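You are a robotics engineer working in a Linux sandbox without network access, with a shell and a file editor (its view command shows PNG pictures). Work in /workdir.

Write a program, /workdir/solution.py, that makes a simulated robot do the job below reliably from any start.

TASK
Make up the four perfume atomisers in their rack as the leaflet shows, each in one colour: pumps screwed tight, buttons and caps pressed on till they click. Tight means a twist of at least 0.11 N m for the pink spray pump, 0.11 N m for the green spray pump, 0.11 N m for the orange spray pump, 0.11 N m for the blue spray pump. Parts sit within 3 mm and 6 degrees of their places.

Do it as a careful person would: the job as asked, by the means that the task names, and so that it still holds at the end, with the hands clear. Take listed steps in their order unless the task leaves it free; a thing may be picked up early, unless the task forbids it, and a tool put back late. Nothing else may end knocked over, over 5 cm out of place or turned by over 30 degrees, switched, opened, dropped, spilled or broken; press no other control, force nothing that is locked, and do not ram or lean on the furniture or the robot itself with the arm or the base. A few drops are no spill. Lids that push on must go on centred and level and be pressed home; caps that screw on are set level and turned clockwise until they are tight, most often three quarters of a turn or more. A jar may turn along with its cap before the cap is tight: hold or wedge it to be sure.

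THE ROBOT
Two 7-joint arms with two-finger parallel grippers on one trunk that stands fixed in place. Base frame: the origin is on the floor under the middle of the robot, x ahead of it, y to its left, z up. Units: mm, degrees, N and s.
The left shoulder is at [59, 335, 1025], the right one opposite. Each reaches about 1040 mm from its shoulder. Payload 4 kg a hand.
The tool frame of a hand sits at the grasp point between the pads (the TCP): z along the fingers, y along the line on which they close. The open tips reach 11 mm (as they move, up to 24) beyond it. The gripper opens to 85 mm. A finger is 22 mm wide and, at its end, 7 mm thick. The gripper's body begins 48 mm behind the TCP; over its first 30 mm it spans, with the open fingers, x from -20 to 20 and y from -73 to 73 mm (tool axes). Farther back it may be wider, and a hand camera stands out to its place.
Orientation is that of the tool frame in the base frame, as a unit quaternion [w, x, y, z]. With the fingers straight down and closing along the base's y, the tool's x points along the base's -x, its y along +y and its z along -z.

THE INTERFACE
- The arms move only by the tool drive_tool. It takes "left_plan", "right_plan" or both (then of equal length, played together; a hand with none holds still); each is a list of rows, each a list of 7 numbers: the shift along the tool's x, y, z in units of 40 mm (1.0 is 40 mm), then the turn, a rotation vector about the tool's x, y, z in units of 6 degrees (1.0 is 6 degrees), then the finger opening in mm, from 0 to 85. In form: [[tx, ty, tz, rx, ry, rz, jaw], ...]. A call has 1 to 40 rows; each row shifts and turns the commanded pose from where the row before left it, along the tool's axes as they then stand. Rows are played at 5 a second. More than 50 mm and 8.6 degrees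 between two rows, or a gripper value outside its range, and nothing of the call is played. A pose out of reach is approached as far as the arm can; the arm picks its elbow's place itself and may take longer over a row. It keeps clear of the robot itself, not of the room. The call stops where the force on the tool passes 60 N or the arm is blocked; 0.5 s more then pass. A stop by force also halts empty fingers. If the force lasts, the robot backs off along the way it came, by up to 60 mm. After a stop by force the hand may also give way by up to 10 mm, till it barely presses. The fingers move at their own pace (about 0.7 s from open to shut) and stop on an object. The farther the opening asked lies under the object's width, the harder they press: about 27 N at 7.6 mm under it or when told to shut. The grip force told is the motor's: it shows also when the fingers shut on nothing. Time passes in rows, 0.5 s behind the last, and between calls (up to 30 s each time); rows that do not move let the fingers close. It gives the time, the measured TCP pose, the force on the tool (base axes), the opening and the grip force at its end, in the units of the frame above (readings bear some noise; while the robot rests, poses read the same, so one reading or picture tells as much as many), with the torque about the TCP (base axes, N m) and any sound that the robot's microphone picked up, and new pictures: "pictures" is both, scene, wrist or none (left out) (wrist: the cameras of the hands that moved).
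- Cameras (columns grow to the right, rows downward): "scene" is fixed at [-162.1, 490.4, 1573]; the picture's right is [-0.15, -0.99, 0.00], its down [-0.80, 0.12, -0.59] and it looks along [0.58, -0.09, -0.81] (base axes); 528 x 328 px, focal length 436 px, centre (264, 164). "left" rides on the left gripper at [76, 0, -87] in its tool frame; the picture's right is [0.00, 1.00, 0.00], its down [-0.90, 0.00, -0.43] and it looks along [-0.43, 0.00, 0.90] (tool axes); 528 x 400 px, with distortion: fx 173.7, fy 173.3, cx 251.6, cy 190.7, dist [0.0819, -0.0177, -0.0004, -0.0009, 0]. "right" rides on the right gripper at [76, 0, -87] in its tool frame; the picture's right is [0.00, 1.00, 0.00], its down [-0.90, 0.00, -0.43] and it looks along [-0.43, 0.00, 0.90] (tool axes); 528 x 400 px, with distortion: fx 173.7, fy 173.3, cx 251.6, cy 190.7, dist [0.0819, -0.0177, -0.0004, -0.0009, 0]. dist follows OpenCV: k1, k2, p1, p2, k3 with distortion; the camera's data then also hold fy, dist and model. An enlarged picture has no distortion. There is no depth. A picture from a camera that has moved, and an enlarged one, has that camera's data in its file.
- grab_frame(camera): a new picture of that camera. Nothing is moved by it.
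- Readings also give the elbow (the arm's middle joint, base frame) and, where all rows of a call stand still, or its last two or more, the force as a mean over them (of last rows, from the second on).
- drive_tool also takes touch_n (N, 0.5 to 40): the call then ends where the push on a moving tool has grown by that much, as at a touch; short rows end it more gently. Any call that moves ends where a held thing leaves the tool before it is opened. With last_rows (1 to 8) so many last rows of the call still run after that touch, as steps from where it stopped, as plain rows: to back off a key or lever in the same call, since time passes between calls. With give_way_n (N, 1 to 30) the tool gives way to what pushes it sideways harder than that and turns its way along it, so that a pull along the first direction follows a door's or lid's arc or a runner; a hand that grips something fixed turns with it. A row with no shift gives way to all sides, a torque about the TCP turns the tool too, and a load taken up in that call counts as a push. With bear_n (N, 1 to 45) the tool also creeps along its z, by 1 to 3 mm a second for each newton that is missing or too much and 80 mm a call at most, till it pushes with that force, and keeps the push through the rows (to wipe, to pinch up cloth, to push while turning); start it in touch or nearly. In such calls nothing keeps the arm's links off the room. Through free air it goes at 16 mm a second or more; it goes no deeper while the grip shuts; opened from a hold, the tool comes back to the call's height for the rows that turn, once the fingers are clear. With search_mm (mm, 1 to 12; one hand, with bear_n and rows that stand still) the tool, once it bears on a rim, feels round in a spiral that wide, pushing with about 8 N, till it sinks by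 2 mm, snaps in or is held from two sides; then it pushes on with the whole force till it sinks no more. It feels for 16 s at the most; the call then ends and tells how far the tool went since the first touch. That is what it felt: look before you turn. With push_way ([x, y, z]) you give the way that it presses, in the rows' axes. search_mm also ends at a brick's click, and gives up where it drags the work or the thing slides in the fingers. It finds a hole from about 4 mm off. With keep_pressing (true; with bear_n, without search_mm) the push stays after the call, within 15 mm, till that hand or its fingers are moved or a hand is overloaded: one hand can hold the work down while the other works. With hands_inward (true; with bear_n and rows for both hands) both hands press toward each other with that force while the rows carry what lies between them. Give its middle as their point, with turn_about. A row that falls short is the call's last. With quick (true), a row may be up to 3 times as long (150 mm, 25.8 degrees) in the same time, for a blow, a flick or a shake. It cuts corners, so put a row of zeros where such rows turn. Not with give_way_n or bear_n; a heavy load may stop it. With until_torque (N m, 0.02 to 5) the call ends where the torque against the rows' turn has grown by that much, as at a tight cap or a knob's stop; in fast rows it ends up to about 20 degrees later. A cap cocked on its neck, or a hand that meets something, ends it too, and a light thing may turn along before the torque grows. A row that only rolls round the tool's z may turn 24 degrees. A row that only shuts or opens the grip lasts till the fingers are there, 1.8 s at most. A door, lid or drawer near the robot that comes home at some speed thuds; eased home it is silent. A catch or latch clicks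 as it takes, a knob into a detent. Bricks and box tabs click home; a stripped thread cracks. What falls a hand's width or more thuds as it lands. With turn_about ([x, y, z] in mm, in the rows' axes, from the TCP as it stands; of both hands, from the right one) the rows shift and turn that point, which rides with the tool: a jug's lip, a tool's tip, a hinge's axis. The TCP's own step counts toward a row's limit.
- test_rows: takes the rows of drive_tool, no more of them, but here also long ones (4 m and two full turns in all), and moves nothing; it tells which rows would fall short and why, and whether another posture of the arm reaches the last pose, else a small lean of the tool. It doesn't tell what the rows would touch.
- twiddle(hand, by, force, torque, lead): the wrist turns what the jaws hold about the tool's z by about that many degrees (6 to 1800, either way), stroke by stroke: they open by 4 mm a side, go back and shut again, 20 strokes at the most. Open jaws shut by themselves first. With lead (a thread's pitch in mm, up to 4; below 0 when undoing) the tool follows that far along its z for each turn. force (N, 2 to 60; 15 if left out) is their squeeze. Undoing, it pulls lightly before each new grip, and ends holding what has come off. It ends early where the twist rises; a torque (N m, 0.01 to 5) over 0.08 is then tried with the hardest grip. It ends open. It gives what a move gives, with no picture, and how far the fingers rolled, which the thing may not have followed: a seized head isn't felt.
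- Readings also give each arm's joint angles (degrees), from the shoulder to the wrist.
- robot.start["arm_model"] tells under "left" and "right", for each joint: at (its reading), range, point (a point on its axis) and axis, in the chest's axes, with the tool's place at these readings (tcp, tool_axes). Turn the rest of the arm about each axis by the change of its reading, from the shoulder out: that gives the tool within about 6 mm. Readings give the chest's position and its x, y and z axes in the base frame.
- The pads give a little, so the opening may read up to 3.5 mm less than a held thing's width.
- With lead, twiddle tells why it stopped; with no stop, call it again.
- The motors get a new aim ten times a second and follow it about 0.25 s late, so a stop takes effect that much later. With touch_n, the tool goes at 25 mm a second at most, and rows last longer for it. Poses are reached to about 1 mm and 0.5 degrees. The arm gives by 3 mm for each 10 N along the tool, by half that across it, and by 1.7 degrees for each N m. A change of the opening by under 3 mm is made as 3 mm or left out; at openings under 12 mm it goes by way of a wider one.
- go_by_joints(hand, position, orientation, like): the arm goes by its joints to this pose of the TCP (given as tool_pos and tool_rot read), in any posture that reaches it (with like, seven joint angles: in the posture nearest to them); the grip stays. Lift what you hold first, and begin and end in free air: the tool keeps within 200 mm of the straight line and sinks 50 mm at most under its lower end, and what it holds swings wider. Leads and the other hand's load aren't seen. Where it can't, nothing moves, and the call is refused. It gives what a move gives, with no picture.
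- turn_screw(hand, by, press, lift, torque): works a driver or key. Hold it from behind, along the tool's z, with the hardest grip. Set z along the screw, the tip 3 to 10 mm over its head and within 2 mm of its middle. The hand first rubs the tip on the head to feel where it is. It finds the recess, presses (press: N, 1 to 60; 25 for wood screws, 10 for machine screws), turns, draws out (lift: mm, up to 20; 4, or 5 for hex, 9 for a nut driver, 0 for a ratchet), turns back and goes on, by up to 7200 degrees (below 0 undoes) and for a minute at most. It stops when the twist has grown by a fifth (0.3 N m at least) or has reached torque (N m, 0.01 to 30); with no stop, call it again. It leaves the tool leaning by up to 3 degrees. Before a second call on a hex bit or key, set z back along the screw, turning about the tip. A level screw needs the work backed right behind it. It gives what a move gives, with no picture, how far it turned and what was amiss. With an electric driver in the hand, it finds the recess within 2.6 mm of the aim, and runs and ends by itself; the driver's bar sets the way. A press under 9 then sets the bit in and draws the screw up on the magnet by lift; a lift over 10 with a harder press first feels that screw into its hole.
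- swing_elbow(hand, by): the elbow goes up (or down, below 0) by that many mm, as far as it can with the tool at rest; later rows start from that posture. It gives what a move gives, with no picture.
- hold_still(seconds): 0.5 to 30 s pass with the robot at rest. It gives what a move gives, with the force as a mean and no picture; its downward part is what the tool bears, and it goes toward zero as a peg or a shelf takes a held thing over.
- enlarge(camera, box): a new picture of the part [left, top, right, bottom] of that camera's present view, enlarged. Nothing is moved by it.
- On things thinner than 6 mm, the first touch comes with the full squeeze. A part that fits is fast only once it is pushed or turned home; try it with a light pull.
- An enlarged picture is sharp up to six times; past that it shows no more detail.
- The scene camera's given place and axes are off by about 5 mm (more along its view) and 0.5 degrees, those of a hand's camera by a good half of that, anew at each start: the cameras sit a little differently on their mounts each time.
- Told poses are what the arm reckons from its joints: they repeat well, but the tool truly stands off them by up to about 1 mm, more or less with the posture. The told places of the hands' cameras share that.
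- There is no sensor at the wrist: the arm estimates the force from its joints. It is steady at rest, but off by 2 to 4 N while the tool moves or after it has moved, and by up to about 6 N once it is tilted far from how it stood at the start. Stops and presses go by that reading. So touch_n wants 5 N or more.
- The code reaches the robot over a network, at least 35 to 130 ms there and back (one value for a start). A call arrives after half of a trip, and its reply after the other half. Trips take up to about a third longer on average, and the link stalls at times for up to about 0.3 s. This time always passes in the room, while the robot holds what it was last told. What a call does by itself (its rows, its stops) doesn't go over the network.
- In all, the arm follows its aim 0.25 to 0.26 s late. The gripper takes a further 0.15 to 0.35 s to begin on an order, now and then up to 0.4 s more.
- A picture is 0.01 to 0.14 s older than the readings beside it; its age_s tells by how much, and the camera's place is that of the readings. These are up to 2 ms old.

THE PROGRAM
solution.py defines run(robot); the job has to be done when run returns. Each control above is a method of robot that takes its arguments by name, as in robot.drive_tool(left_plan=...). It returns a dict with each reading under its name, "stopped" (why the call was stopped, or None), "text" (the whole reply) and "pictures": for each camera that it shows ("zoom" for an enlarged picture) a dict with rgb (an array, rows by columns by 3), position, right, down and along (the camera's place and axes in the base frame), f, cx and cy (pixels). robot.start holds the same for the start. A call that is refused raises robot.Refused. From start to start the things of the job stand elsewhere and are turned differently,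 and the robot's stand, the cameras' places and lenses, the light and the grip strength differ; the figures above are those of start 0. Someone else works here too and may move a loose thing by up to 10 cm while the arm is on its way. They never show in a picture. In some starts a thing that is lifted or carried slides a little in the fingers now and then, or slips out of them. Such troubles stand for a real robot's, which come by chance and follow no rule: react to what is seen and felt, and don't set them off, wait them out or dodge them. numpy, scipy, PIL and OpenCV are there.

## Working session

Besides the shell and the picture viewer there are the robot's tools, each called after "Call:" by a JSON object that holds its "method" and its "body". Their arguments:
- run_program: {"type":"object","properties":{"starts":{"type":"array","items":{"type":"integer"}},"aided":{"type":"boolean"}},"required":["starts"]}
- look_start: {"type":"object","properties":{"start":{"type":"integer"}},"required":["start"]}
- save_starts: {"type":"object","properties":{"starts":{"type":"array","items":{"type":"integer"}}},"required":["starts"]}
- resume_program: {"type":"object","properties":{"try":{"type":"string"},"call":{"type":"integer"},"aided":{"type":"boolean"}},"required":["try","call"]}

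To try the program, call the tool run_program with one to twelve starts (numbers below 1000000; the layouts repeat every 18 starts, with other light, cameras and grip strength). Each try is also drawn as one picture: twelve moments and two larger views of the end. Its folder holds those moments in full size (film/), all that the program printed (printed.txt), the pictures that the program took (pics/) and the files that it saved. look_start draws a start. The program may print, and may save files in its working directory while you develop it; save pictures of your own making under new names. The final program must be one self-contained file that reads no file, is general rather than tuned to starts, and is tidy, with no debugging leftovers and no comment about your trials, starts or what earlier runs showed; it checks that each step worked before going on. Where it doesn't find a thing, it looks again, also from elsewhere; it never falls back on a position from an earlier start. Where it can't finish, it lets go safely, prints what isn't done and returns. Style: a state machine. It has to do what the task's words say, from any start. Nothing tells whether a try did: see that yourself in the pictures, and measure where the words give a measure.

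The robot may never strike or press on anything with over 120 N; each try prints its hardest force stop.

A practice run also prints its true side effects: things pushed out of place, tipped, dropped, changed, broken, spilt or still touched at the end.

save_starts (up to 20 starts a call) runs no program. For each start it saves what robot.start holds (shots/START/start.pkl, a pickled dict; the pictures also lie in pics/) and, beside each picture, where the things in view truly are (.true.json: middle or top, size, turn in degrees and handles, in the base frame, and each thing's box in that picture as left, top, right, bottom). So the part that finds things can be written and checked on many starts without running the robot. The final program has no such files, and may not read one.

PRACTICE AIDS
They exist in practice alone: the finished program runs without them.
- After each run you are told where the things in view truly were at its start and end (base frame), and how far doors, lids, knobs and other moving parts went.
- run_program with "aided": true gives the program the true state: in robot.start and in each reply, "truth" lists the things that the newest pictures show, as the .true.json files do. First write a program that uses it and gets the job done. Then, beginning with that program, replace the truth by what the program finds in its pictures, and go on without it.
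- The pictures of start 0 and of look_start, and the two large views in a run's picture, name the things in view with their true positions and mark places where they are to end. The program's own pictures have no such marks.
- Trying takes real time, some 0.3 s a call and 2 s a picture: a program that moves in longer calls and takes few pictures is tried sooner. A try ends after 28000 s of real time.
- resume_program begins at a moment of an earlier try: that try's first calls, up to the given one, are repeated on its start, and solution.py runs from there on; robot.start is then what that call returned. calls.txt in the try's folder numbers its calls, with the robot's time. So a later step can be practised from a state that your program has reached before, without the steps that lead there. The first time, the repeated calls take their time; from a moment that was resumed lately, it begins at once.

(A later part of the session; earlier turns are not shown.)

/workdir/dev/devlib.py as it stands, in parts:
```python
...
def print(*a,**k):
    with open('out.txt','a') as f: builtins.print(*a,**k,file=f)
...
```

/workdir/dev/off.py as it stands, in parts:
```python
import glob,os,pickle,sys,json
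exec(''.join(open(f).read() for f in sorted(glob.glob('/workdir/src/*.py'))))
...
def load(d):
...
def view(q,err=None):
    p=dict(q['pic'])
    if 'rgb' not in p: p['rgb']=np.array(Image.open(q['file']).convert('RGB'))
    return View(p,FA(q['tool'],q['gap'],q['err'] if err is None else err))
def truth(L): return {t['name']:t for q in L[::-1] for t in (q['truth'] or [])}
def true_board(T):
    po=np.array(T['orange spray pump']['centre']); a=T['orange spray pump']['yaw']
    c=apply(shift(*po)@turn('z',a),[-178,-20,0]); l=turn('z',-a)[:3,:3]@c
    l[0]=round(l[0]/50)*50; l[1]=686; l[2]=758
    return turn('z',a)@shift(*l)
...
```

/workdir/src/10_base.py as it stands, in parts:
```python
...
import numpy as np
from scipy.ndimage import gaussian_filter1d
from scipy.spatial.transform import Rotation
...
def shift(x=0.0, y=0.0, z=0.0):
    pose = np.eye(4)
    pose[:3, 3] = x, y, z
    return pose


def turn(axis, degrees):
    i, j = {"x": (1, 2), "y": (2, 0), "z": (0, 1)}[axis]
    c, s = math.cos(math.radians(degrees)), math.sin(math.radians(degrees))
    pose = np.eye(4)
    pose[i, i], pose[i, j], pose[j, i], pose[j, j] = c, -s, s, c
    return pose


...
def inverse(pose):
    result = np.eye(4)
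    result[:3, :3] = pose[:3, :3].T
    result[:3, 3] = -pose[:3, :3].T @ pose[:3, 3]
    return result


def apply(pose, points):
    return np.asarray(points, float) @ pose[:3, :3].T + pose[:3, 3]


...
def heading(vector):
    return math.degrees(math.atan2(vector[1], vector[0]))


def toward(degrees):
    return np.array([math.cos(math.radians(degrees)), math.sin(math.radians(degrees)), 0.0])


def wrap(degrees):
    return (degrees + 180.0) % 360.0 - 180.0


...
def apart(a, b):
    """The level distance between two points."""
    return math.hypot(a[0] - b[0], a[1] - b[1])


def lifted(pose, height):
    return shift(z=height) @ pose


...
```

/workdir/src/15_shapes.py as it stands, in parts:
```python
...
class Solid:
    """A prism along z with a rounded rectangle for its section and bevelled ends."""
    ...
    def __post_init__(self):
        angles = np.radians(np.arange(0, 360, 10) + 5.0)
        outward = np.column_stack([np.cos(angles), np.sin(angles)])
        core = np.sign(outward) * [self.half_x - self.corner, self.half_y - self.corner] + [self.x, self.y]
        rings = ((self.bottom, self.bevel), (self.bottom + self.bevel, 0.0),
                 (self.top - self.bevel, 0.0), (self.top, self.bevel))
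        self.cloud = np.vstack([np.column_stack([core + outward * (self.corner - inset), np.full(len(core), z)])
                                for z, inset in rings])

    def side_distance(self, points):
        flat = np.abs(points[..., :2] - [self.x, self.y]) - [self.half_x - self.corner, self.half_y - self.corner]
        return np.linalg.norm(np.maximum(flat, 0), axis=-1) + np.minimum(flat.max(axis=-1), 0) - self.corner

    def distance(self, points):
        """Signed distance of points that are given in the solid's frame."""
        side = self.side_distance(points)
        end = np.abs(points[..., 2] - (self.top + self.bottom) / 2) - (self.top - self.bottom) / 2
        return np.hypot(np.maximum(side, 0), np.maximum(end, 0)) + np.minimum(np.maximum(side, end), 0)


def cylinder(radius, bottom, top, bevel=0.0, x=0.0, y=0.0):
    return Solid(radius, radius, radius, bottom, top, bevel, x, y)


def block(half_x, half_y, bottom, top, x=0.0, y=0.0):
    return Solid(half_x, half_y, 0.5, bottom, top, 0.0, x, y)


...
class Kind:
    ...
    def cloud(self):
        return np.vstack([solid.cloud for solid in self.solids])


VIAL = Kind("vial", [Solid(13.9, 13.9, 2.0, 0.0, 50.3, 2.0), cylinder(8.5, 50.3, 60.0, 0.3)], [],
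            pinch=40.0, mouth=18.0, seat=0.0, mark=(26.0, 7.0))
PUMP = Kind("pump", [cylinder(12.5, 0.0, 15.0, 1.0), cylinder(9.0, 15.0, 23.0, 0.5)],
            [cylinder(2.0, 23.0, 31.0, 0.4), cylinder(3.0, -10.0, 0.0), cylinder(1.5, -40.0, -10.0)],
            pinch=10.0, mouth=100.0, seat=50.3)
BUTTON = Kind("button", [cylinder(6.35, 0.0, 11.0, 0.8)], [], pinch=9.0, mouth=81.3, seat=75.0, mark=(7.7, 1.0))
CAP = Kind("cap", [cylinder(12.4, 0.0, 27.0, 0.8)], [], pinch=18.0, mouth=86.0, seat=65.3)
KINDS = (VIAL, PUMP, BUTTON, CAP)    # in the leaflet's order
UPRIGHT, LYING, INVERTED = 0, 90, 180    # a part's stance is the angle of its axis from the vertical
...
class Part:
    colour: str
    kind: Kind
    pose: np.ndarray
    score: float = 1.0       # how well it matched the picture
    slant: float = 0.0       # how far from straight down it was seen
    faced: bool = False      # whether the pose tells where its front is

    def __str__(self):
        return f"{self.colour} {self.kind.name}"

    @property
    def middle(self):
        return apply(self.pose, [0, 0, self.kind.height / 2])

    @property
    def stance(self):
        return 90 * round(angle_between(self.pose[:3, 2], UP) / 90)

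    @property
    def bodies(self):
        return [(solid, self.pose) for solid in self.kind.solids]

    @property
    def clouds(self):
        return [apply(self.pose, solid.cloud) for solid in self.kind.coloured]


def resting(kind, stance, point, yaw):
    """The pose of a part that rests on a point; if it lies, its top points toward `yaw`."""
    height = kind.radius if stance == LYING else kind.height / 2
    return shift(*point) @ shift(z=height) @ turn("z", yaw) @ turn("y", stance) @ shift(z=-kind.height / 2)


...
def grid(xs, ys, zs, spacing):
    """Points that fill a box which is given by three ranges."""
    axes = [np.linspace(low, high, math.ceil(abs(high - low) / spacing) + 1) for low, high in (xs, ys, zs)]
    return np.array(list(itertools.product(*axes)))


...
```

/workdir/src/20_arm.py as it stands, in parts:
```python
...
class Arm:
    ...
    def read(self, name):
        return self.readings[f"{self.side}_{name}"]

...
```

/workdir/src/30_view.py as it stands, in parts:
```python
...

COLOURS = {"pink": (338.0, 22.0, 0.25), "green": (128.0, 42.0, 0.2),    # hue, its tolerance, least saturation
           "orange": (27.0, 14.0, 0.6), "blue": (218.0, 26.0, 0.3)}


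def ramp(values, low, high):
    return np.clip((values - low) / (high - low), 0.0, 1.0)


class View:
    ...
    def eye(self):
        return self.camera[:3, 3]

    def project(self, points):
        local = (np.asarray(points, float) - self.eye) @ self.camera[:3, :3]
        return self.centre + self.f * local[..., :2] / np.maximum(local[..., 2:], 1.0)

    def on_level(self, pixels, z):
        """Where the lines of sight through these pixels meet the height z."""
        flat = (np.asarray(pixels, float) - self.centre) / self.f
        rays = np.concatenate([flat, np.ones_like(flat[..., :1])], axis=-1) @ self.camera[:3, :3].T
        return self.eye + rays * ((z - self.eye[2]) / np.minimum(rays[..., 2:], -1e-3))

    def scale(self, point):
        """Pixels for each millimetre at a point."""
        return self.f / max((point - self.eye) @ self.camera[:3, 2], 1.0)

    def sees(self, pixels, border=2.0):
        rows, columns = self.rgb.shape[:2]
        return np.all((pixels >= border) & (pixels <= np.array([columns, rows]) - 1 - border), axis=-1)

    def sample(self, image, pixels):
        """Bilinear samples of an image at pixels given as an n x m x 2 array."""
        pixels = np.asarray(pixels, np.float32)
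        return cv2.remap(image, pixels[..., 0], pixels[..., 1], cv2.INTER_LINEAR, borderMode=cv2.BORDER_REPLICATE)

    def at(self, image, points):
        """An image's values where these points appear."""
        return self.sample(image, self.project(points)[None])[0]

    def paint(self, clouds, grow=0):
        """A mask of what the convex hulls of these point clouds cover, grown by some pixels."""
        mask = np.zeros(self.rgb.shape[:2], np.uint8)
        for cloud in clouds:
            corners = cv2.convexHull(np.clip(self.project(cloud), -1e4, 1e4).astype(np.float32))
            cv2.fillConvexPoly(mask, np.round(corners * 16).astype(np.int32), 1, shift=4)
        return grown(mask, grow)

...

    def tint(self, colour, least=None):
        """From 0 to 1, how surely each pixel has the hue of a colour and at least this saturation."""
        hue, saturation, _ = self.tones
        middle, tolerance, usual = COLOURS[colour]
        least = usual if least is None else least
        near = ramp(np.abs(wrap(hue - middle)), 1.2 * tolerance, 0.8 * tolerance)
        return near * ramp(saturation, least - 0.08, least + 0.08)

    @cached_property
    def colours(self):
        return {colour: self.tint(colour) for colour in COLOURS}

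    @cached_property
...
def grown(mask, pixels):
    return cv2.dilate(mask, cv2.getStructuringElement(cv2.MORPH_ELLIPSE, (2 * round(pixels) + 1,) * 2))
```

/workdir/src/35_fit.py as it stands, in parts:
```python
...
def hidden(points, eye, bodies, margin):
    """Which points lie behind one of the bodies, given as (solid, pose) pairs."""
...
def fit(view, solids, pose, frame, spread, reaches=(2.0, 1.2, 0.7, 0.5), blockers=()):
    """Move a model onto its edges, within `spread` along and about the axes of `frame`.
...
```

View /workdir/dev/a.png

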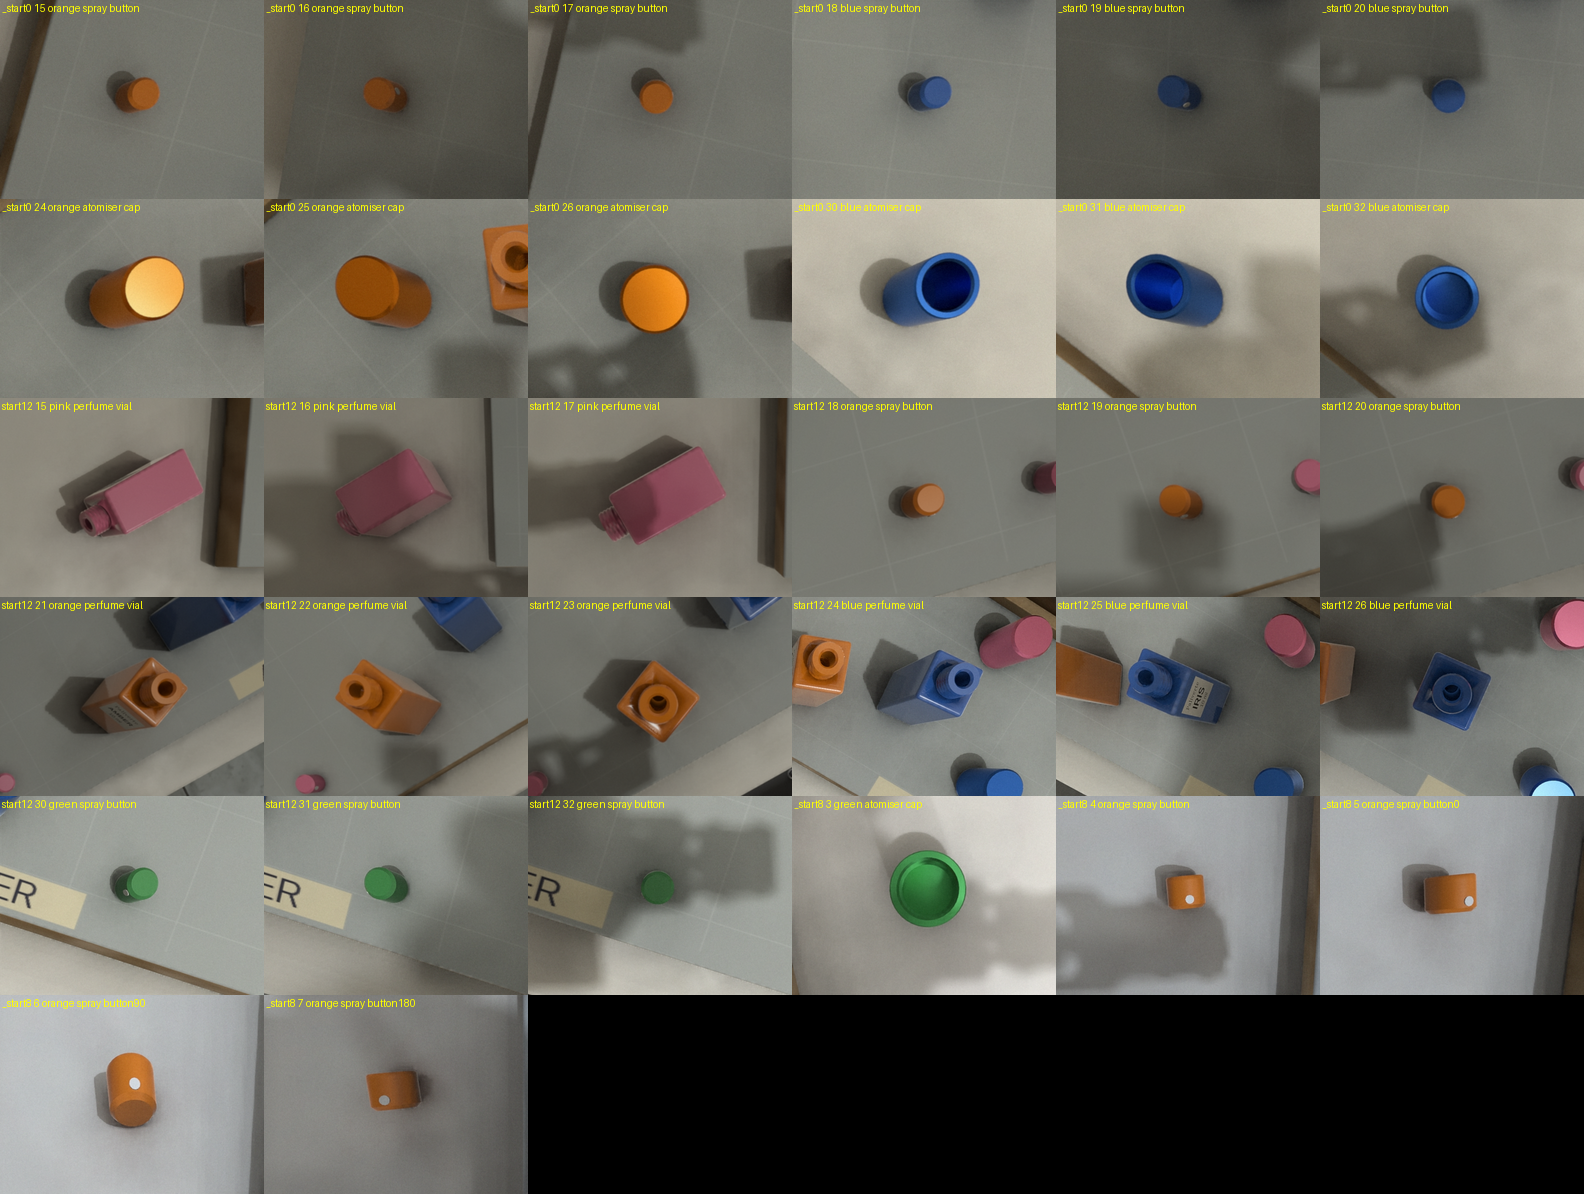

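```bash
cd /workdir; python3 - <<'EOF'
import re
p='src/30_view.py'; s=open(p).read()
s=s.replace('''COLOURS = {"pink": (338.0, 22.0, 0.25), "green": (128.0, 42.0, 0.2),    # hue, its tolerance, least saturation
           "orange": (27.0, 14.0, 0.6), "blue": (218.0, 26.0, 0.3)}
''','''# For each colour: its hue, the hue's tolerance, and the least saturation on plain ground and on wood.
COLOURS = {"pink": (338.0, 22.0, 0.14, 0.25), "green": (128.0, 42.0, 0.11, 0.15),
           "orange": (27.0, 14.0, 0.3, 0.62), "blue": (218.0, 26.0, 0.18, 0.2)}
''')
s=s.replace('''    def tint(self, colour, least=None):
        """From 0 to 1, how surely each pixel has the hue of a colour and at least this saturation."""
        hue, saturation, _ = self.tones
        middle, tolerance, usual = COLOURS[colour]
        least = usual if least is None else least
        near = ramp(np.abs(wrap(hue - middle)), 1.2 * tolerance, 0.8 * tolerance)
        return near * ramp(saturation, least - 0.08, least + 0.08)

    @cached_property
    def colours(self):
        return {colour: self.tint(colour) for colour in COLOURS}
''','''    def tint(self, colour, wood=0):
        """From 0 to 1, how surely each pixel has a colour; `wood` marks where the ground is wooden."""
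        hue, saturation, _ = self.tones
        middle, tolerance, on_plain, on_wood = COLOURS[colour]
        least = np.where(wood, on_wood, on_plain)
        near = ramp(np.abs(wrap(hue - middle)), 1.2 * tolerance, 0.8 * tolerance)
        return (near * ramp(saturation, least - 0.05, least + 0.05)).astype(np.float32)
''')
open(p,'w').write(s)

p='src/15_shapes.py'; s=open(p).read()
s=s.replace('''    score: float = 1.0       # how well it matched the picture
    slant: float = 0.0       # how far from straight down it was seen
''','''    score: float = 1.0       # how well it matched the picture
    detail: float = 0.0      # the pixels for each millimetre in that picture
''')
open(p,'w').write(s)
EOF
cat > src/40_bench.py <<'EOF'
# ---------------------------------------------------------------- the work board

USUAL_BOARD_HEIGHT = 758.0    # only the first guess; the rack's size in the pictures gives the true height
POCKETS = (-96.0, -32.0, 32.0, 96.0)
POCKET_Y, DOT_Y = 38.0, 7.0
TABLE = block(900, 600, -80, -18)
BOARD = block(365, 170, -18, 0)
RACK = Solid(135, 37.5, 5, 0, 28, y=30)
STAND = block(98, 13, 0, 45, x=260.5, y=20)
BATTENS = [block(81, 47, 0, 13, y=30), block(144, 22, 0, 13, y=30)]
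LEAFLET = block(260, 100, -18, 270, y=308)
DOTS = [cylinder(7, RACK.top, RACK.top, x=x, y=DOT_Y) for x in POCKETS]
RIMS = [block(14.6, 14.6, RACK.top, RACK.top, x=x, y=POCKET_Y) for x in POCKETS]
FLOORS = [block(6, 6, 0, 10, x=x, y=POCKET_Y) for x in POCKETS]
GROUNDS = (*FLOORS, STAND, RACK, BOARD, TABLE)    # what a part can rest on


class Bench:
    """The work board and what is on it. Its frame has x along the rack and y away from the robot."""

    def __init__(self, pose, colours=()):
        self.pose = pose
        self.colours = colours    # of the rack's dots, from left to right
        self.loose = []
        self.fitted = []

    def local(self, points):
        return apply(inverse(self.pose), points)

    def pocket(self, colour):
        """The pose of a colour's vial in its pocket."""
        floor = FLOORS[self.colours.index(colour)]
        return self.pose @ shift(floor.x, floor.y, floor.top)

    def atomiser(self, colour):
        """The parts of a colour that are in the rack."""
        return [part for part in self.fitted if part.colour == colour]

    def ground(self, point):
        local = self.local(point)
        return next((solid for solid in GROUNDS if solid.side_distance(local) < 0), TABLE)

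    def height(self, ground):
        return self.pose[2, 3] + ground.top

    def under(self, point):
        return np.array([point[0], point[1], self.height(self.ground(point))])

    def covers(self, point):
        """Whether a point lies where a part could be."""
        x, y, _ = self.local(point)
        return abs(x) < 620 and -290 < y < (195 if abs(x) < 280 else 290)

    def bodies(self, but=()):
        return [body for part in self.loose + self.fitted if part not in but for body in part.bodies]

    def obstacles(self, but=(), support=None):
        """The fixtures and the parts. Fingers may come close to a support, so that one counts as a little lower."""
        return self.bodies(but) + [(solid, lifted(self.pose, -6.0 * (solid is support)))
                                   for solid in (TABLE, BOARD, RACK, STAND, LEAFLET, *BATTENS)]

    def find(self, colour, kind):
        """The most trustworthy sighting of a loose part, or None."""
        sightings = [part for part in self.loose if part.colour == colour and part.kind is kind]
        return max(sightings, key=lambda part: part.score + 0.03 * part.detail, default=None)

    def note(self, part):
        """Keep a sighting in place of those that it overlaps, unless the same thing was seen better before."""
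        near = [other for other in self.loose
                if apart(other.middle, part.middle) < 0.8 * (other.kind.radius + part.kind.radius)]
        if not any(other.colour == part.colour and other.detail > 1.5 * part.detail for other in near):
            self.loose = [other for other in self.loose if other not in near] + [part]

    def forget(self, part):
        self.loose = [other for other in self.loose if other is not part]


def clearance(points, bodies, enough=20.0):
    """The least distance between some points and some bodies, up to `enough`."""
    low, high = points.min(axis=0) - enough, points.max(axis=0) + enough
    least = enough
    for solid, pose in bodies:
        corners = apply(pose, solid.corners)
        if (corners.max(axis=0) > low).all() and (corners.min(axis=0) < high).all():
            near = points[points[:, 2] < corners[:, 2].max() + enough]
            least = solid.distance((near - pose[:3, 3]) @ pose[:3, :3]).min(initial=least)
    return least


EOF
python3 - <<'EOF'
p='/workdir/src/15_shapes.py'; s=open(p).read()
s=s.replace('''                                for z, inset in rings])

''','''                                for z, inset in rings])
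        self.corners = np.array(list(itertools.product(*zip(self.cloud.min(axis=0), self.cloud.max(axis=0)))))

''')
open(p,'w').write(s)
EOF
cat > src/50_find.py <<'EOF'
# ---------------------------------------------------------------- finding the rack

def blobs(view, mask, z):
    """The patches of a mask: for each its pixels, its place at the height z and its area in square mm."""
    count, labels, stats, centres = cv2.connectedComponentsWithStats(mask.astype(np.uint8))
    for k in range(1, count):
        if stats[k, cv2.CC_STAT_AREA] >= 10:
            point = view.on_level(centres[k], z)
            yield labels == k, point, stats[k, cv2.CC_STAT_AREA] / view.scale(point) ** 2


def dot_colours(view, pose):
    """The colours of the rack's dots from left to right, or None if they don't all show."""
    ring = np.array([toward(angle) for angle in range(0, 360, 30)])
    shown = np.zeros((len(DOTS), len(COLOURS)))
    for i, dot in enumerate(DOTS):
        inside, around = (apply(pose, radius * ring + [dot.x, dot.y, dot.top]) for radius in (4.0, 11.0))
        step = np.median(view.at(view.contrast, inside), axis=0) - np.median(view.at(view.contrast, around), axis=0)
        if view.sees(view.project(inside)).all() and np.linalg.norm(step) > 0.08:
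            shown[i] = [view.at(view.tint(colour), inside).mean() for colour in COLOURS]
    order = max(itertools.permutations(range(len(COLOURS))), key=lambda order: shown[range(len(DOTS)), order].sum())
    return [list(COLOURS)[k] for k in order] if shown[range(len(DOTS)), order].min() > 0.4 else None


def guess_racks(view):
    """Poses of the board that put a row of colour dots on dark wood, each with a score."""
    z = USUAL_BOARD_HEIGHT + RACK.top
    dots = [point for colour in COLOURS for _, point, area in blobs(view, view.tint(colour, True) > 0.5, z)
            if 40 < area < 320 and 350 < np.linalg.norm(point[:2]) < 1000]
    hue, saturation, _ = view.tones
    wood = ((np.abs(wrap(hue - 15.0)) < 25.0) & (saturation > 0.15) & (saturation < 0.65)).astype(np.float32)
    top = np.vstack([grid((-128, 128), (y, y), (RACK.top, RACK.top), 16.0) for y in (-2, 18, 60)])
    for (a, b), (left, right) in itertools.product(itertools.permutations(dots, 2), itertools.combinations(POCKETS, 2)):
        if abs(apart(a, b) / (right - left) - 1) < 0.1 and toward(heading(b - a) + 90.0) @ a > 0:
            pose = shift(*(a + b) / 2) @ turn("z", heading(b - a)) @ shift(-(left + right) / 2, -DOT_Y, -RACK.top)
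            points = apply(pose, top)
            wooden = np.mean(view.at(wood, points) * view.sees(view.project(points)))
            found = sum(any(apart(apply(pose, [x, DOT_Y, 0]), dot) < 8 for dot in dots) for x in POCKETS)
            if found >= 3 and wooden > 0.5:
                yield found + 2 * wooden + (right - left) / 1000, pose


# ---------------------------------------------------------------- finding parts

def ways_to_rest(bench, view, pixel, area):
    """Each kind and stance of a part that could show at this pixel with this area, with poses to try."""
    for kind, ground in itertools.product(KINDS, GROUNDS):
        if ground is STAND or ground in FLOORS:
            stances = [UPRIGHT] if kind is (PUMP if ground is STAND else VIAL) else []
        else:
            stances = [LYING] if kind is PUMP else [UPRIGHT, LYING]
        for stance in stances if area > 0.5 * kind.radius * kind.height else []:
            point = view.on_level(pixel, bench.height(ground) + (kind.radius if stance == LYING else kind.height / 2))
            if bench.ground(point) is ground:
                if stance == LYING:
                    yaws = range(0, 180 if len(kind.coloured) == 1 else 360, 15)
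                else:
                    yaws = range(0, 90, 10) if kind is VIAL else [0]
                yield kind, [resting(kind, stance, bench.under(point), yaw) for yaw in yaws]


def match(view, evidence, part, patch):
    """Slide a part's silhouette over a patch of evidence (1 for it, -1 against); returns the area that it explains."""
    rim = max(2, round(2.5 * view.scale(part.middle)))
    pixels = [view.project(cloud) for cloud in part.clouds]
    corner = np.floor(np.vstack(pixels).min(axis=0)) - rim - 1
    size = (np.ceil(np.vstack(pixels).max(axis=0)) - corner + rim + 2).astype(int)
    fine = np.zeros(3 * size[::-1], np.uint8)
    for outline in pixels:
        corners = cv2.convexHull(((outline - corner) * 3 + 1).astype(np.float32))
        cv2.fillConvexPoly(fine, np.round(corners * 16).astype(np.int32), 255, shift=4)
    inside = cv2.resize(fine, tuple(size), interpolation=cv2.INTER_AREA).astype(np.float32) / 255
    left, top, width, height = patch
    first = np.minimum([left, top], [left + width, top + height] - size) - rim
    extent = np.maximum([left + width, top + height], np.array([left, top]) + size) + rim - first
    window = cv2.warpAffine(evidence, np.float32([[1, 0, -first[0]], [0, 1, -first[1]]]), tuple(extent))
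    gains = (cv2.matchTemplate(window, inside, cv2.TM_CCORR)
             - cv2.matchTemplate(np.maximum(window, 0), grown(inside, rim) - inside, cv2.TM_CCORR))
    _, gain, _, place = cv2.minMaxLoc(gains)
    middle = part.middle
    part.pose = shift(*(view.on_level(view.project(middle) + first + place - corner, middle[2]) - middle)) @ part.pose
    return gain


def settle(view, part, blockers=(), reaches=(2.0, 1.2, 0.7, 0.5)):
    """Move a resting part onto its edges; returns the share of its outline that lies on an edge."""
    turns = part.kind is VIAL or part.stance == LYING
    part.pose, support = fit(view, part.kind.coloured, part.pose, shift(*part.middle), [4, 4, 0, 0, 0, 10 * turns],
                             reaches, blockers)
    return support


def is_hollow(view, part):
    """Whether the upper end of a standing button or cap shows the rim of an opening."""
    centre = np.append(part.middle[:2], part.middle[2] + part.kind.height / 2)
    radii = np.arange(0.5, part.kind.radius - 1.0, 0.15)
    rays = np.array([toward(angle) for angle in range(0, 360, 10)])
    profile = view.sample(view.contrast, view.project(centre + radii[:, None] * rays[:, None]))
    steps = np.linalg.norm(gaussian_filter1d(profile, 1.5, axis=1, order=1), axis=2)
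    return np.median(maximum_filter1d(steps, 5, axis=1)[:, 4:-6], axis=0).max()


def explain(view, bench, colour, evidence, patch, point, area):
    """The part that best explains a patch of colour, or None."""
    box = cv2.boundingRect(patch.astype(np.uint8))
    gains = {}
    for kind, poses in ways_to_rest(bench, view, view.project(point), area):
        tries = [Part(colour, kind, pose, detail=view.scale(point)) for pose in poses]
        gain, part = max(((match(view, evidence, part, box), part) for part in tries), key=lambda pair: pair[0])
        gains[part] = gain
    best = max(gains.values(), default=0.0)
    rivals = [part for part, gain in gains.items() if gain > max(0.6 * best, 0.0)]
    for part in rivals:
        support = settle(view, part)
        filled = np.maximum(evidence, 0)[view.paint(part.clouds) > 0]
        part.score = (gains[part] / best * filled.sum() / max(len(filled), 1) + support) / 2
        part.score -= 0.05 * (part.stance == LYING)
    return max(rivals, key=lambda part: part.score, default=None)


def spot_parts(view, bench):
    """The loose parts that a view shows."""
    margin = 3.0 * view.f / (view.eye[2] - bench.pose[2, 3])
    known = [cloud for part in bench.fitted for cloud in part.clouds] + [apply(bench.pose, dot.cloud) for dot in DOTS]
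    free = 1 - (view.paint(known, margin) | grown(view.fingers, 2))
    wood = view.paint([apply(bench.pose, solid.cloud) for solid in (RACK, STAND, *BATTENS)], 2 * margin)
    wood |= view.paint([apply(bench.pose, BOARD.cloud)], 2 * margin) - shrunk(
        view.paint([apply(bench.pose, BOARD.cloud[BOARD.cloud[:, 2] == BOARD.top])]), margin)
    tints = {colour: view.tint(colour, wood) for colour in COLOURS}
    plain = 1 - np.minimum(sum(tints.values()), 1.0)
    parts = []
    for colour, tint in tints.items():
        evidence = (tint - plain) * free
        for _ in range(2):
            for patch, point, area in list(blobs(view, evidence > 0, bench.pose[2, 3] + 15.0)):
                part = None
                if 50 < area < 6000 and bench.covers(point):
                    part = explain(view, bench, colour, evidence, patch, point, area)
                if part is None or part.score < 0.4:
                    evidence[patch] = 0
                    continue
                evidence[view.paint(part.clouds, 2.5 * view.scale(point)) > 0] = 0
                outline = np.vstack(part.clouds)
                if view.sees(view.project(outline), 0).all() and view.at(view.fingers, outline).mean() < 0.05:
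                    parts.append(part)
    return parts


def colour_share(view, part):
    """How much of a part's silhouette shows its colour; None if the view doesn't show that place."""
    silhouette = (view.paint(part.clouds) > 0) & (view.fingers == 0)
    if not view.sees(view.project(np.vstack(part.clouds))).all() or not silhouette.any():
        return None
    return view.tint(part.colour)[silhouette].mean()


EOF
python3 - <<'EOF'
p='/workdir/src/30_view.py'; s=open(p).read()
s=s.rstrip('\n')+'''


def shrunk(mask, pixels):
    return 1 - grown(1 - mask, pixels)


'''
open(p,'w').write(s)
p='/workdir/src/10_base.py'; s=open(p).read()
s=s.replace("from scipy.ndimage import gaussian_filter1d","from scipy.ndimage import gaussian_filter1d, maximum_filter1d")
open(p,'w').write(s)
EOF
cat > dev/t1.py <<'EOF'
exec(open('/workdir/dev/off.py').read())
import time
ims=[]
for d in sys.argv[2:]:
    L=load(d)
    T=truth(L);B=true_board(T); bench=Bench(B,list(COLOURS))
    for q in L:
        if re.fullmatch(sys.argv[1],q['tag']):
            v=view(q); t=time.time(); P=spot_parts(v,bench); print(d,q['i'],q['tag'],'time',round(time.time()-t,1))
            for p in P:
                n=min((n for n in T if n.startswith(p.colour)),key=lambda n:apart(T[n]['centre'],p.middle))
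                ok=n.endswith(p.kind.name) and (T[n]['tilt']==90)==(p.stance==90)
                print('    ',p,p.stance,round(p.score,2),round(p.detail,1),'|',n.split()[-1],T[n]['tilt'],round(apart(T[n]['centre'],p.middle),1),'' if ok else 'WRONG',round(is_hollow(v,p),4) if p.kind in(CAP,BUTTON) and p.stance==0 and p.detail>3 else '')
EOF
sed -i 's/^import glob,os,pickle,sys,json/import glob,os,pickle,sys,json,re/' dev/off.py
python3 dev/t1.py 'survey' 007_start0 007_start12 007_start8; python3 dev/t1.py '.*(vial|cap|button|pump).*' 007_start0 007_start12 | grep -v time
```

```text
007_start0 9 survey time 0.6
     pink vial 0 0.8 1.2 | vial 0 2.4  
     pink button 0 0.89 1.1 | button 0 2.2  
     orange button 0 0.86 1.3 | button 0 3.4  
     blue vial 0 0.88 1.3 | vial 0 3.5  
     blue button 0 0.83 1.2 | button 0 3.4  
007_start0 11 survey time 0.7
     pink cap 0 0.98 1.3 | cap 0 2.0  
     pink vial 0 0.88 1.2 | vial 0 3.1  
     green button 0 0.95 1.2 | button 0 2.1  
     green cap 0 0.81 1.1 | cap 0 2.1  
     orange button 90 0.49 1.2 | cap 0 10.5 WRONG 
     orange cap 90 0.59 1.1 | vial 0 2.0 WRONG 
     orange vial 0 0.51 1.1 | vial 0 1.1  
007_start0 13 survey time 0.7
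     pink cap 0 0.99 1.3 | cap 0 2.2  
     pink pump 0 0.8 1.2 | pump 0 3.0  
     green pump 0 0.65 1.2 | pump 0 1.2  
     orange cap 0 0.8 1.2 | pump 0 22.0 WRONG 
     orange vial 0 0.81 1.1 | vial 0 2.3  
     blue cap 0 0.7 1.3 | cap 180 2.3  
     blue pump 0 0.59 1.2 | pump 0 3.4  
007_start12 9 survey time 0.7
     pink button 0 0.89 1.1 | button 0 1.5  
     green vial 0 0.87 1.2 | vial 0 1.5  
     orange button 0 0.96 1.1 | button 0 1.5  
     blue button 0 0.9 1.2 | button 0 1.6  
007_start12 11 survey time 1.0
     pink button 0 0.56 1.2 | cap 0 80.4 WRONG 
     pink cap 0 0.9 1.2 | cap 0 6.0  
     pink button 0 1.0 1.1 | button 0 6.5  
     green button 0 0.61 1.2 | cap 0 127.4 WRONG 
     green cap 0 0.76 1.2 | cap 0 6.1  
     green button 0 0.6 1.1 | button 0 6.7  
     orange vial 0 0.86 1.1 | vial 0 5.8  
     blue button 0 0.91 1.2 | button 0 7.2  
     blue button 0 0.49 1.2 | cap 0 163.2 WRONG 
     blue cap 90 0.76 1.1 | vial 0 11.1 WRONG 
     blue cap 0 0.88 1.1 | cap 0 5.8  
     blue button 0 0.41 1.1 | vial 0 9.2 WRONG 
007_start12 13 survey time 0.9
     pink pump 0 0.8 1.2 | pump 0 6.8  
     green cap 0 0.74 1.2 | pump 0 15.5 WRONG 
     green button 0 0.97 1.1 | button 0 6.7  
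     orange cap 0 0.77 1.3 | cap 0 6.5  
     orange cap 0 0.82 1.2 | pump 0 25.4 WRONG 
     blue cap 0 0.68 1.2 | pump 0 16.2 WRONG 
007_start8 9 survey time 0.8
     pink vial 0 0.93 1.2 | vial 0 1.6  
     pink button 0 0.9 1.2 | button 0 2.0  
     green cap 90 0.71 1.1 | vial 0 6.4 WRONG 
     green button 90 0.4 1.1 | vial 0 11.3 WRONG 
     orange vial 0 0.75 1.3 | vial 0 2.1  
     orange button 90 0.72 1.2 | button 90 2.5  
     blue button 0 0.92 1.3 | button 0 1.1  
     blue vial 0 0.92 1.3 | vial 0 1.4  
007_start8 11 survey time 0.6
     pink button 0 0.94 1.2 | button 0 4.6  
     pink button 0 0.64 1.1 | cap 0 11.7 WRONG 
     green button 0 0.83 1.1 | button 0 3.2  
     orange vial 0 0.77 1.3 | vial 0 3.0  
     orange cap 0 0.71 1.2 | cap 0 2.4  
     blue cap 0 0.81 1.2 | cap 0 2.5  
007_start8 13 survey time 0.5
     pink pump 0 0.75 1.2 | pump 0 2.6  
     pink cap 0 0.99 1.1 | cap 0 5.1  
     green cap 0 0.65 1.3 | cap 180 1.7  
     green pump 0 0.65 1.2 | pump 0 2.0  
     orange pump 0 0.64 1.2 | pump 0 3.6  
     orange cap 0 0.68 1.2 | cap 0 3.9  
     blue pump 0 0.62 1.2 | pump 0 3.0  
     orange button 0 0.98 5.0 | button 0 1.6  0.0066
     orange button 0 0.98 4.9 | button 0 3.3  0.0081
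     orange button 0 0.97 5.2 | button 0 2.0  0.007
     blue button 0 0.95 4.9 | button 0 2.3  0.0053
     blue button 0 0.96 4.9 | button 0 3.5  0.0067
     blue button 0 0.98 5.2 | button 0 2.4  0.0067
     orange pump 0 0.83 3.9 | pump 0 2.2  
     orange pump 0 0.89 3.9 | pump 0 3.4  
     orange pump 0 0.89 4.3 | pump 0 2.3  
     orange cap 0 0.94 4.7 | cap 0 1.7  0.0047
     orange cap 0 0.97 4.8 | cap 0 2.9  0.0149
     orange cap 0 0.93 5.2 | cap 0 2.2  0.0123
     green pump 0 0.89 3.9 | pump 0 1.9  
     green pump 0 0.88 3.9 | pump 0 2.7  
     green pump 0 0.92 4.3 | pump 0 1.7  
     blue cap 0 0.89 5.3 | cap 180 2.5  0.0949
     blue cap 0 0.98 5.3 | cap 180 3.6  0.0943
     blue cap 0 1.0 5.2 | cap 180 2.0  0.074
     pink vial 90 0.82 3.7 | vial 90 1.4  
     pink vial 90 0.71 3.7 | vial 90 1.0  
     pink vial 90 0.81 4.3 | vial 90 0.7  
     orange button 0 0.95 5.0 | button 0 2.0  0.0104
     orange button 0 0.96 4.9 | button 0 1.3  0.0098
     orange button 0 0.88 5.2 | button 0 1.2  0.0048
     orange vial 0 0.66 3.1 | vial 0 2.2  
     pink button 0 0.98 3.0 | button 0 1.1  0.0043
     orange vial 0 0.81 3.1 | vial 0 0.9  
     orange vial 0 0.78 3.7 | vial 0 0.8  
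     pink cap 0 0.98 3.2 | cap 0 5.8  0.0053
     blue vial 0 0.75 3.1 | vial 0 5.8  
     pink cap 0 0.79 3.2 | cap 0 6.7  0.004
     blue vial 0 0.82 3.1 | vial 0 6.6  
     blue vial 0 0.93 3.7 | vial 0 5.4  
     pink cap 0 0.9 4.7 | cap 0 5.9  0.0042
     pink cap 0 0.83 4.7 | cap 0 6.6  0.0035
     pink cap 0 0.79 5.2 | cap 0 5.6  0.0055
     green button 0 0.94 4.9 | button 0 5.6  0.0033
     green button 0 1.0 4.9 | button 0 6.4  0.0037
     green button 0 0.97 5.2 | button 0 5.1  0.0049
     pink pump 0 0.84 3.9 | pump 0 5.2  
     orange button 0 0.61 3.9 | pump 0 24.3 WRONG 0.0132
     pink pump 0 0.81 3.9 | pump 0 6.2  
     pink pump 0 0.89 4.2 | pump 0 5.1  
     orange cap 0 0.98 4.7 | cap 0 5.2  0.017
     orange cap 0 0.98 4.7 | cap 0 6.2  0.0107
     orange cap 0 1.0 5.2 | cap 0 5.3  0.0103
     green pump 0 0.91 3.9 | pump 0 5.1  
     green pump 0 0.87 3.9 | pump 0 6.1  
     green pump 0 0.93 4.3 | pump 0 5.0  
```

```bash
cd /workdir; python3 - <<'EOF'
p='/workdir/src/50_find.py'; s=open(p).read()
s=s.replace('''    gains = {}
    for kind, poses in ways_to_rest(bench, view, view.project(point), area):
        tries = [Part(colour, kind, pose, detail=view.scale(point)) for pose in poses]
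        gain, part = max(((match(view, evidence, part, box), part) for part in tries), key=lambda pair: pair[0])
        gains[part] = gain
''','''    gains = {}
    for kind, poses in ways_to_rest(bench, view, view.project(point), area):
        tries = [Part(colour, kind, pose, detail=view.scale(point)) for pose in poses]
        gain, part = max(((match(view, evidence, part, box), part) for part in tries), key=lambda pair: pair[0])
        if not hidden(part.middle[None], view.eye, [(STAND, bench.pose), (RACK, bench.pose)], -2.0)[0]:
            gains[part] = gain
''')
s=s.replace('''        part.score -= 0.05 * (part.stance == LYING)
''','''        part.score += (0.1 * (part.kind is PUMP) if part.stance == UPRIGHT else -0.15 / part.detail)
''')
s=s.replace("free = 1 - (view.paint(known, margin) | grown(view.fingers, 2))","free = 1 - (view.paint(known, 1.5 * margin) | grown(view.fingers, 2))")
s=s.replace("evidence = (tint - plain) * free","evidence = (tint - 0.6 * plain) * free")
s=s.replace('''                    parts.append(part)
    return parts
''','''                    parts.append(part)
    return sorted(parts, key=lambda part: part.score)
''')
open(p,'w').write(s)
EOF
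python3 dev/t1.py 'survey' 007_start0 007_start12 007_start8 | grep -E 'WRONG|time|pump'
```

```text
007_start0 9 survey time 0.6
007_start0 11 survey time 0.7
     orange button 90 0.41 1.2 | cap 0 10.5 WRONG 
007_start0 13 survey time 0.7
     blue pump 0 0.7 1.2 | pump 0 3.4  
     green pump 0 0.75 1.2 | pump 0 1.2  
     orange pump 0 0.81 1.2 | pump 0 2.5  
     pink pump 0 0.91 1.2 | pump 0 3.0  
007_start12 9 survey time 0.6
007_start12 11 survey time 0.9
007_start12 13 survey time 0.8
     blue pump 0 0.67 1.2 | pump 0 7.5  
     orange pump 0 0.78 1.2 | pump 0 6.5  
     green pump 0 0.83 1.2 | pump 0 6.0  
     pink pump 0 0.9 1.2 | pump 0 6.8  
007_start8 9 survey time 0.7
     orange button 0 0.72 1.2 | button 90 2.4 WRONG 
007_start8 11 survey time 0.6
007_start8 13 survey time 0.5
     blue pump 0 0.72 1.2 | pump 0 3.0  
     orange pump 0 0.75 1.2 | pump 0 3.6  
     green pump 0 0.75 1.2 | pump 0 2.0  
     pink pump 0 0.84 1.2 | pump 0 2.6  
```

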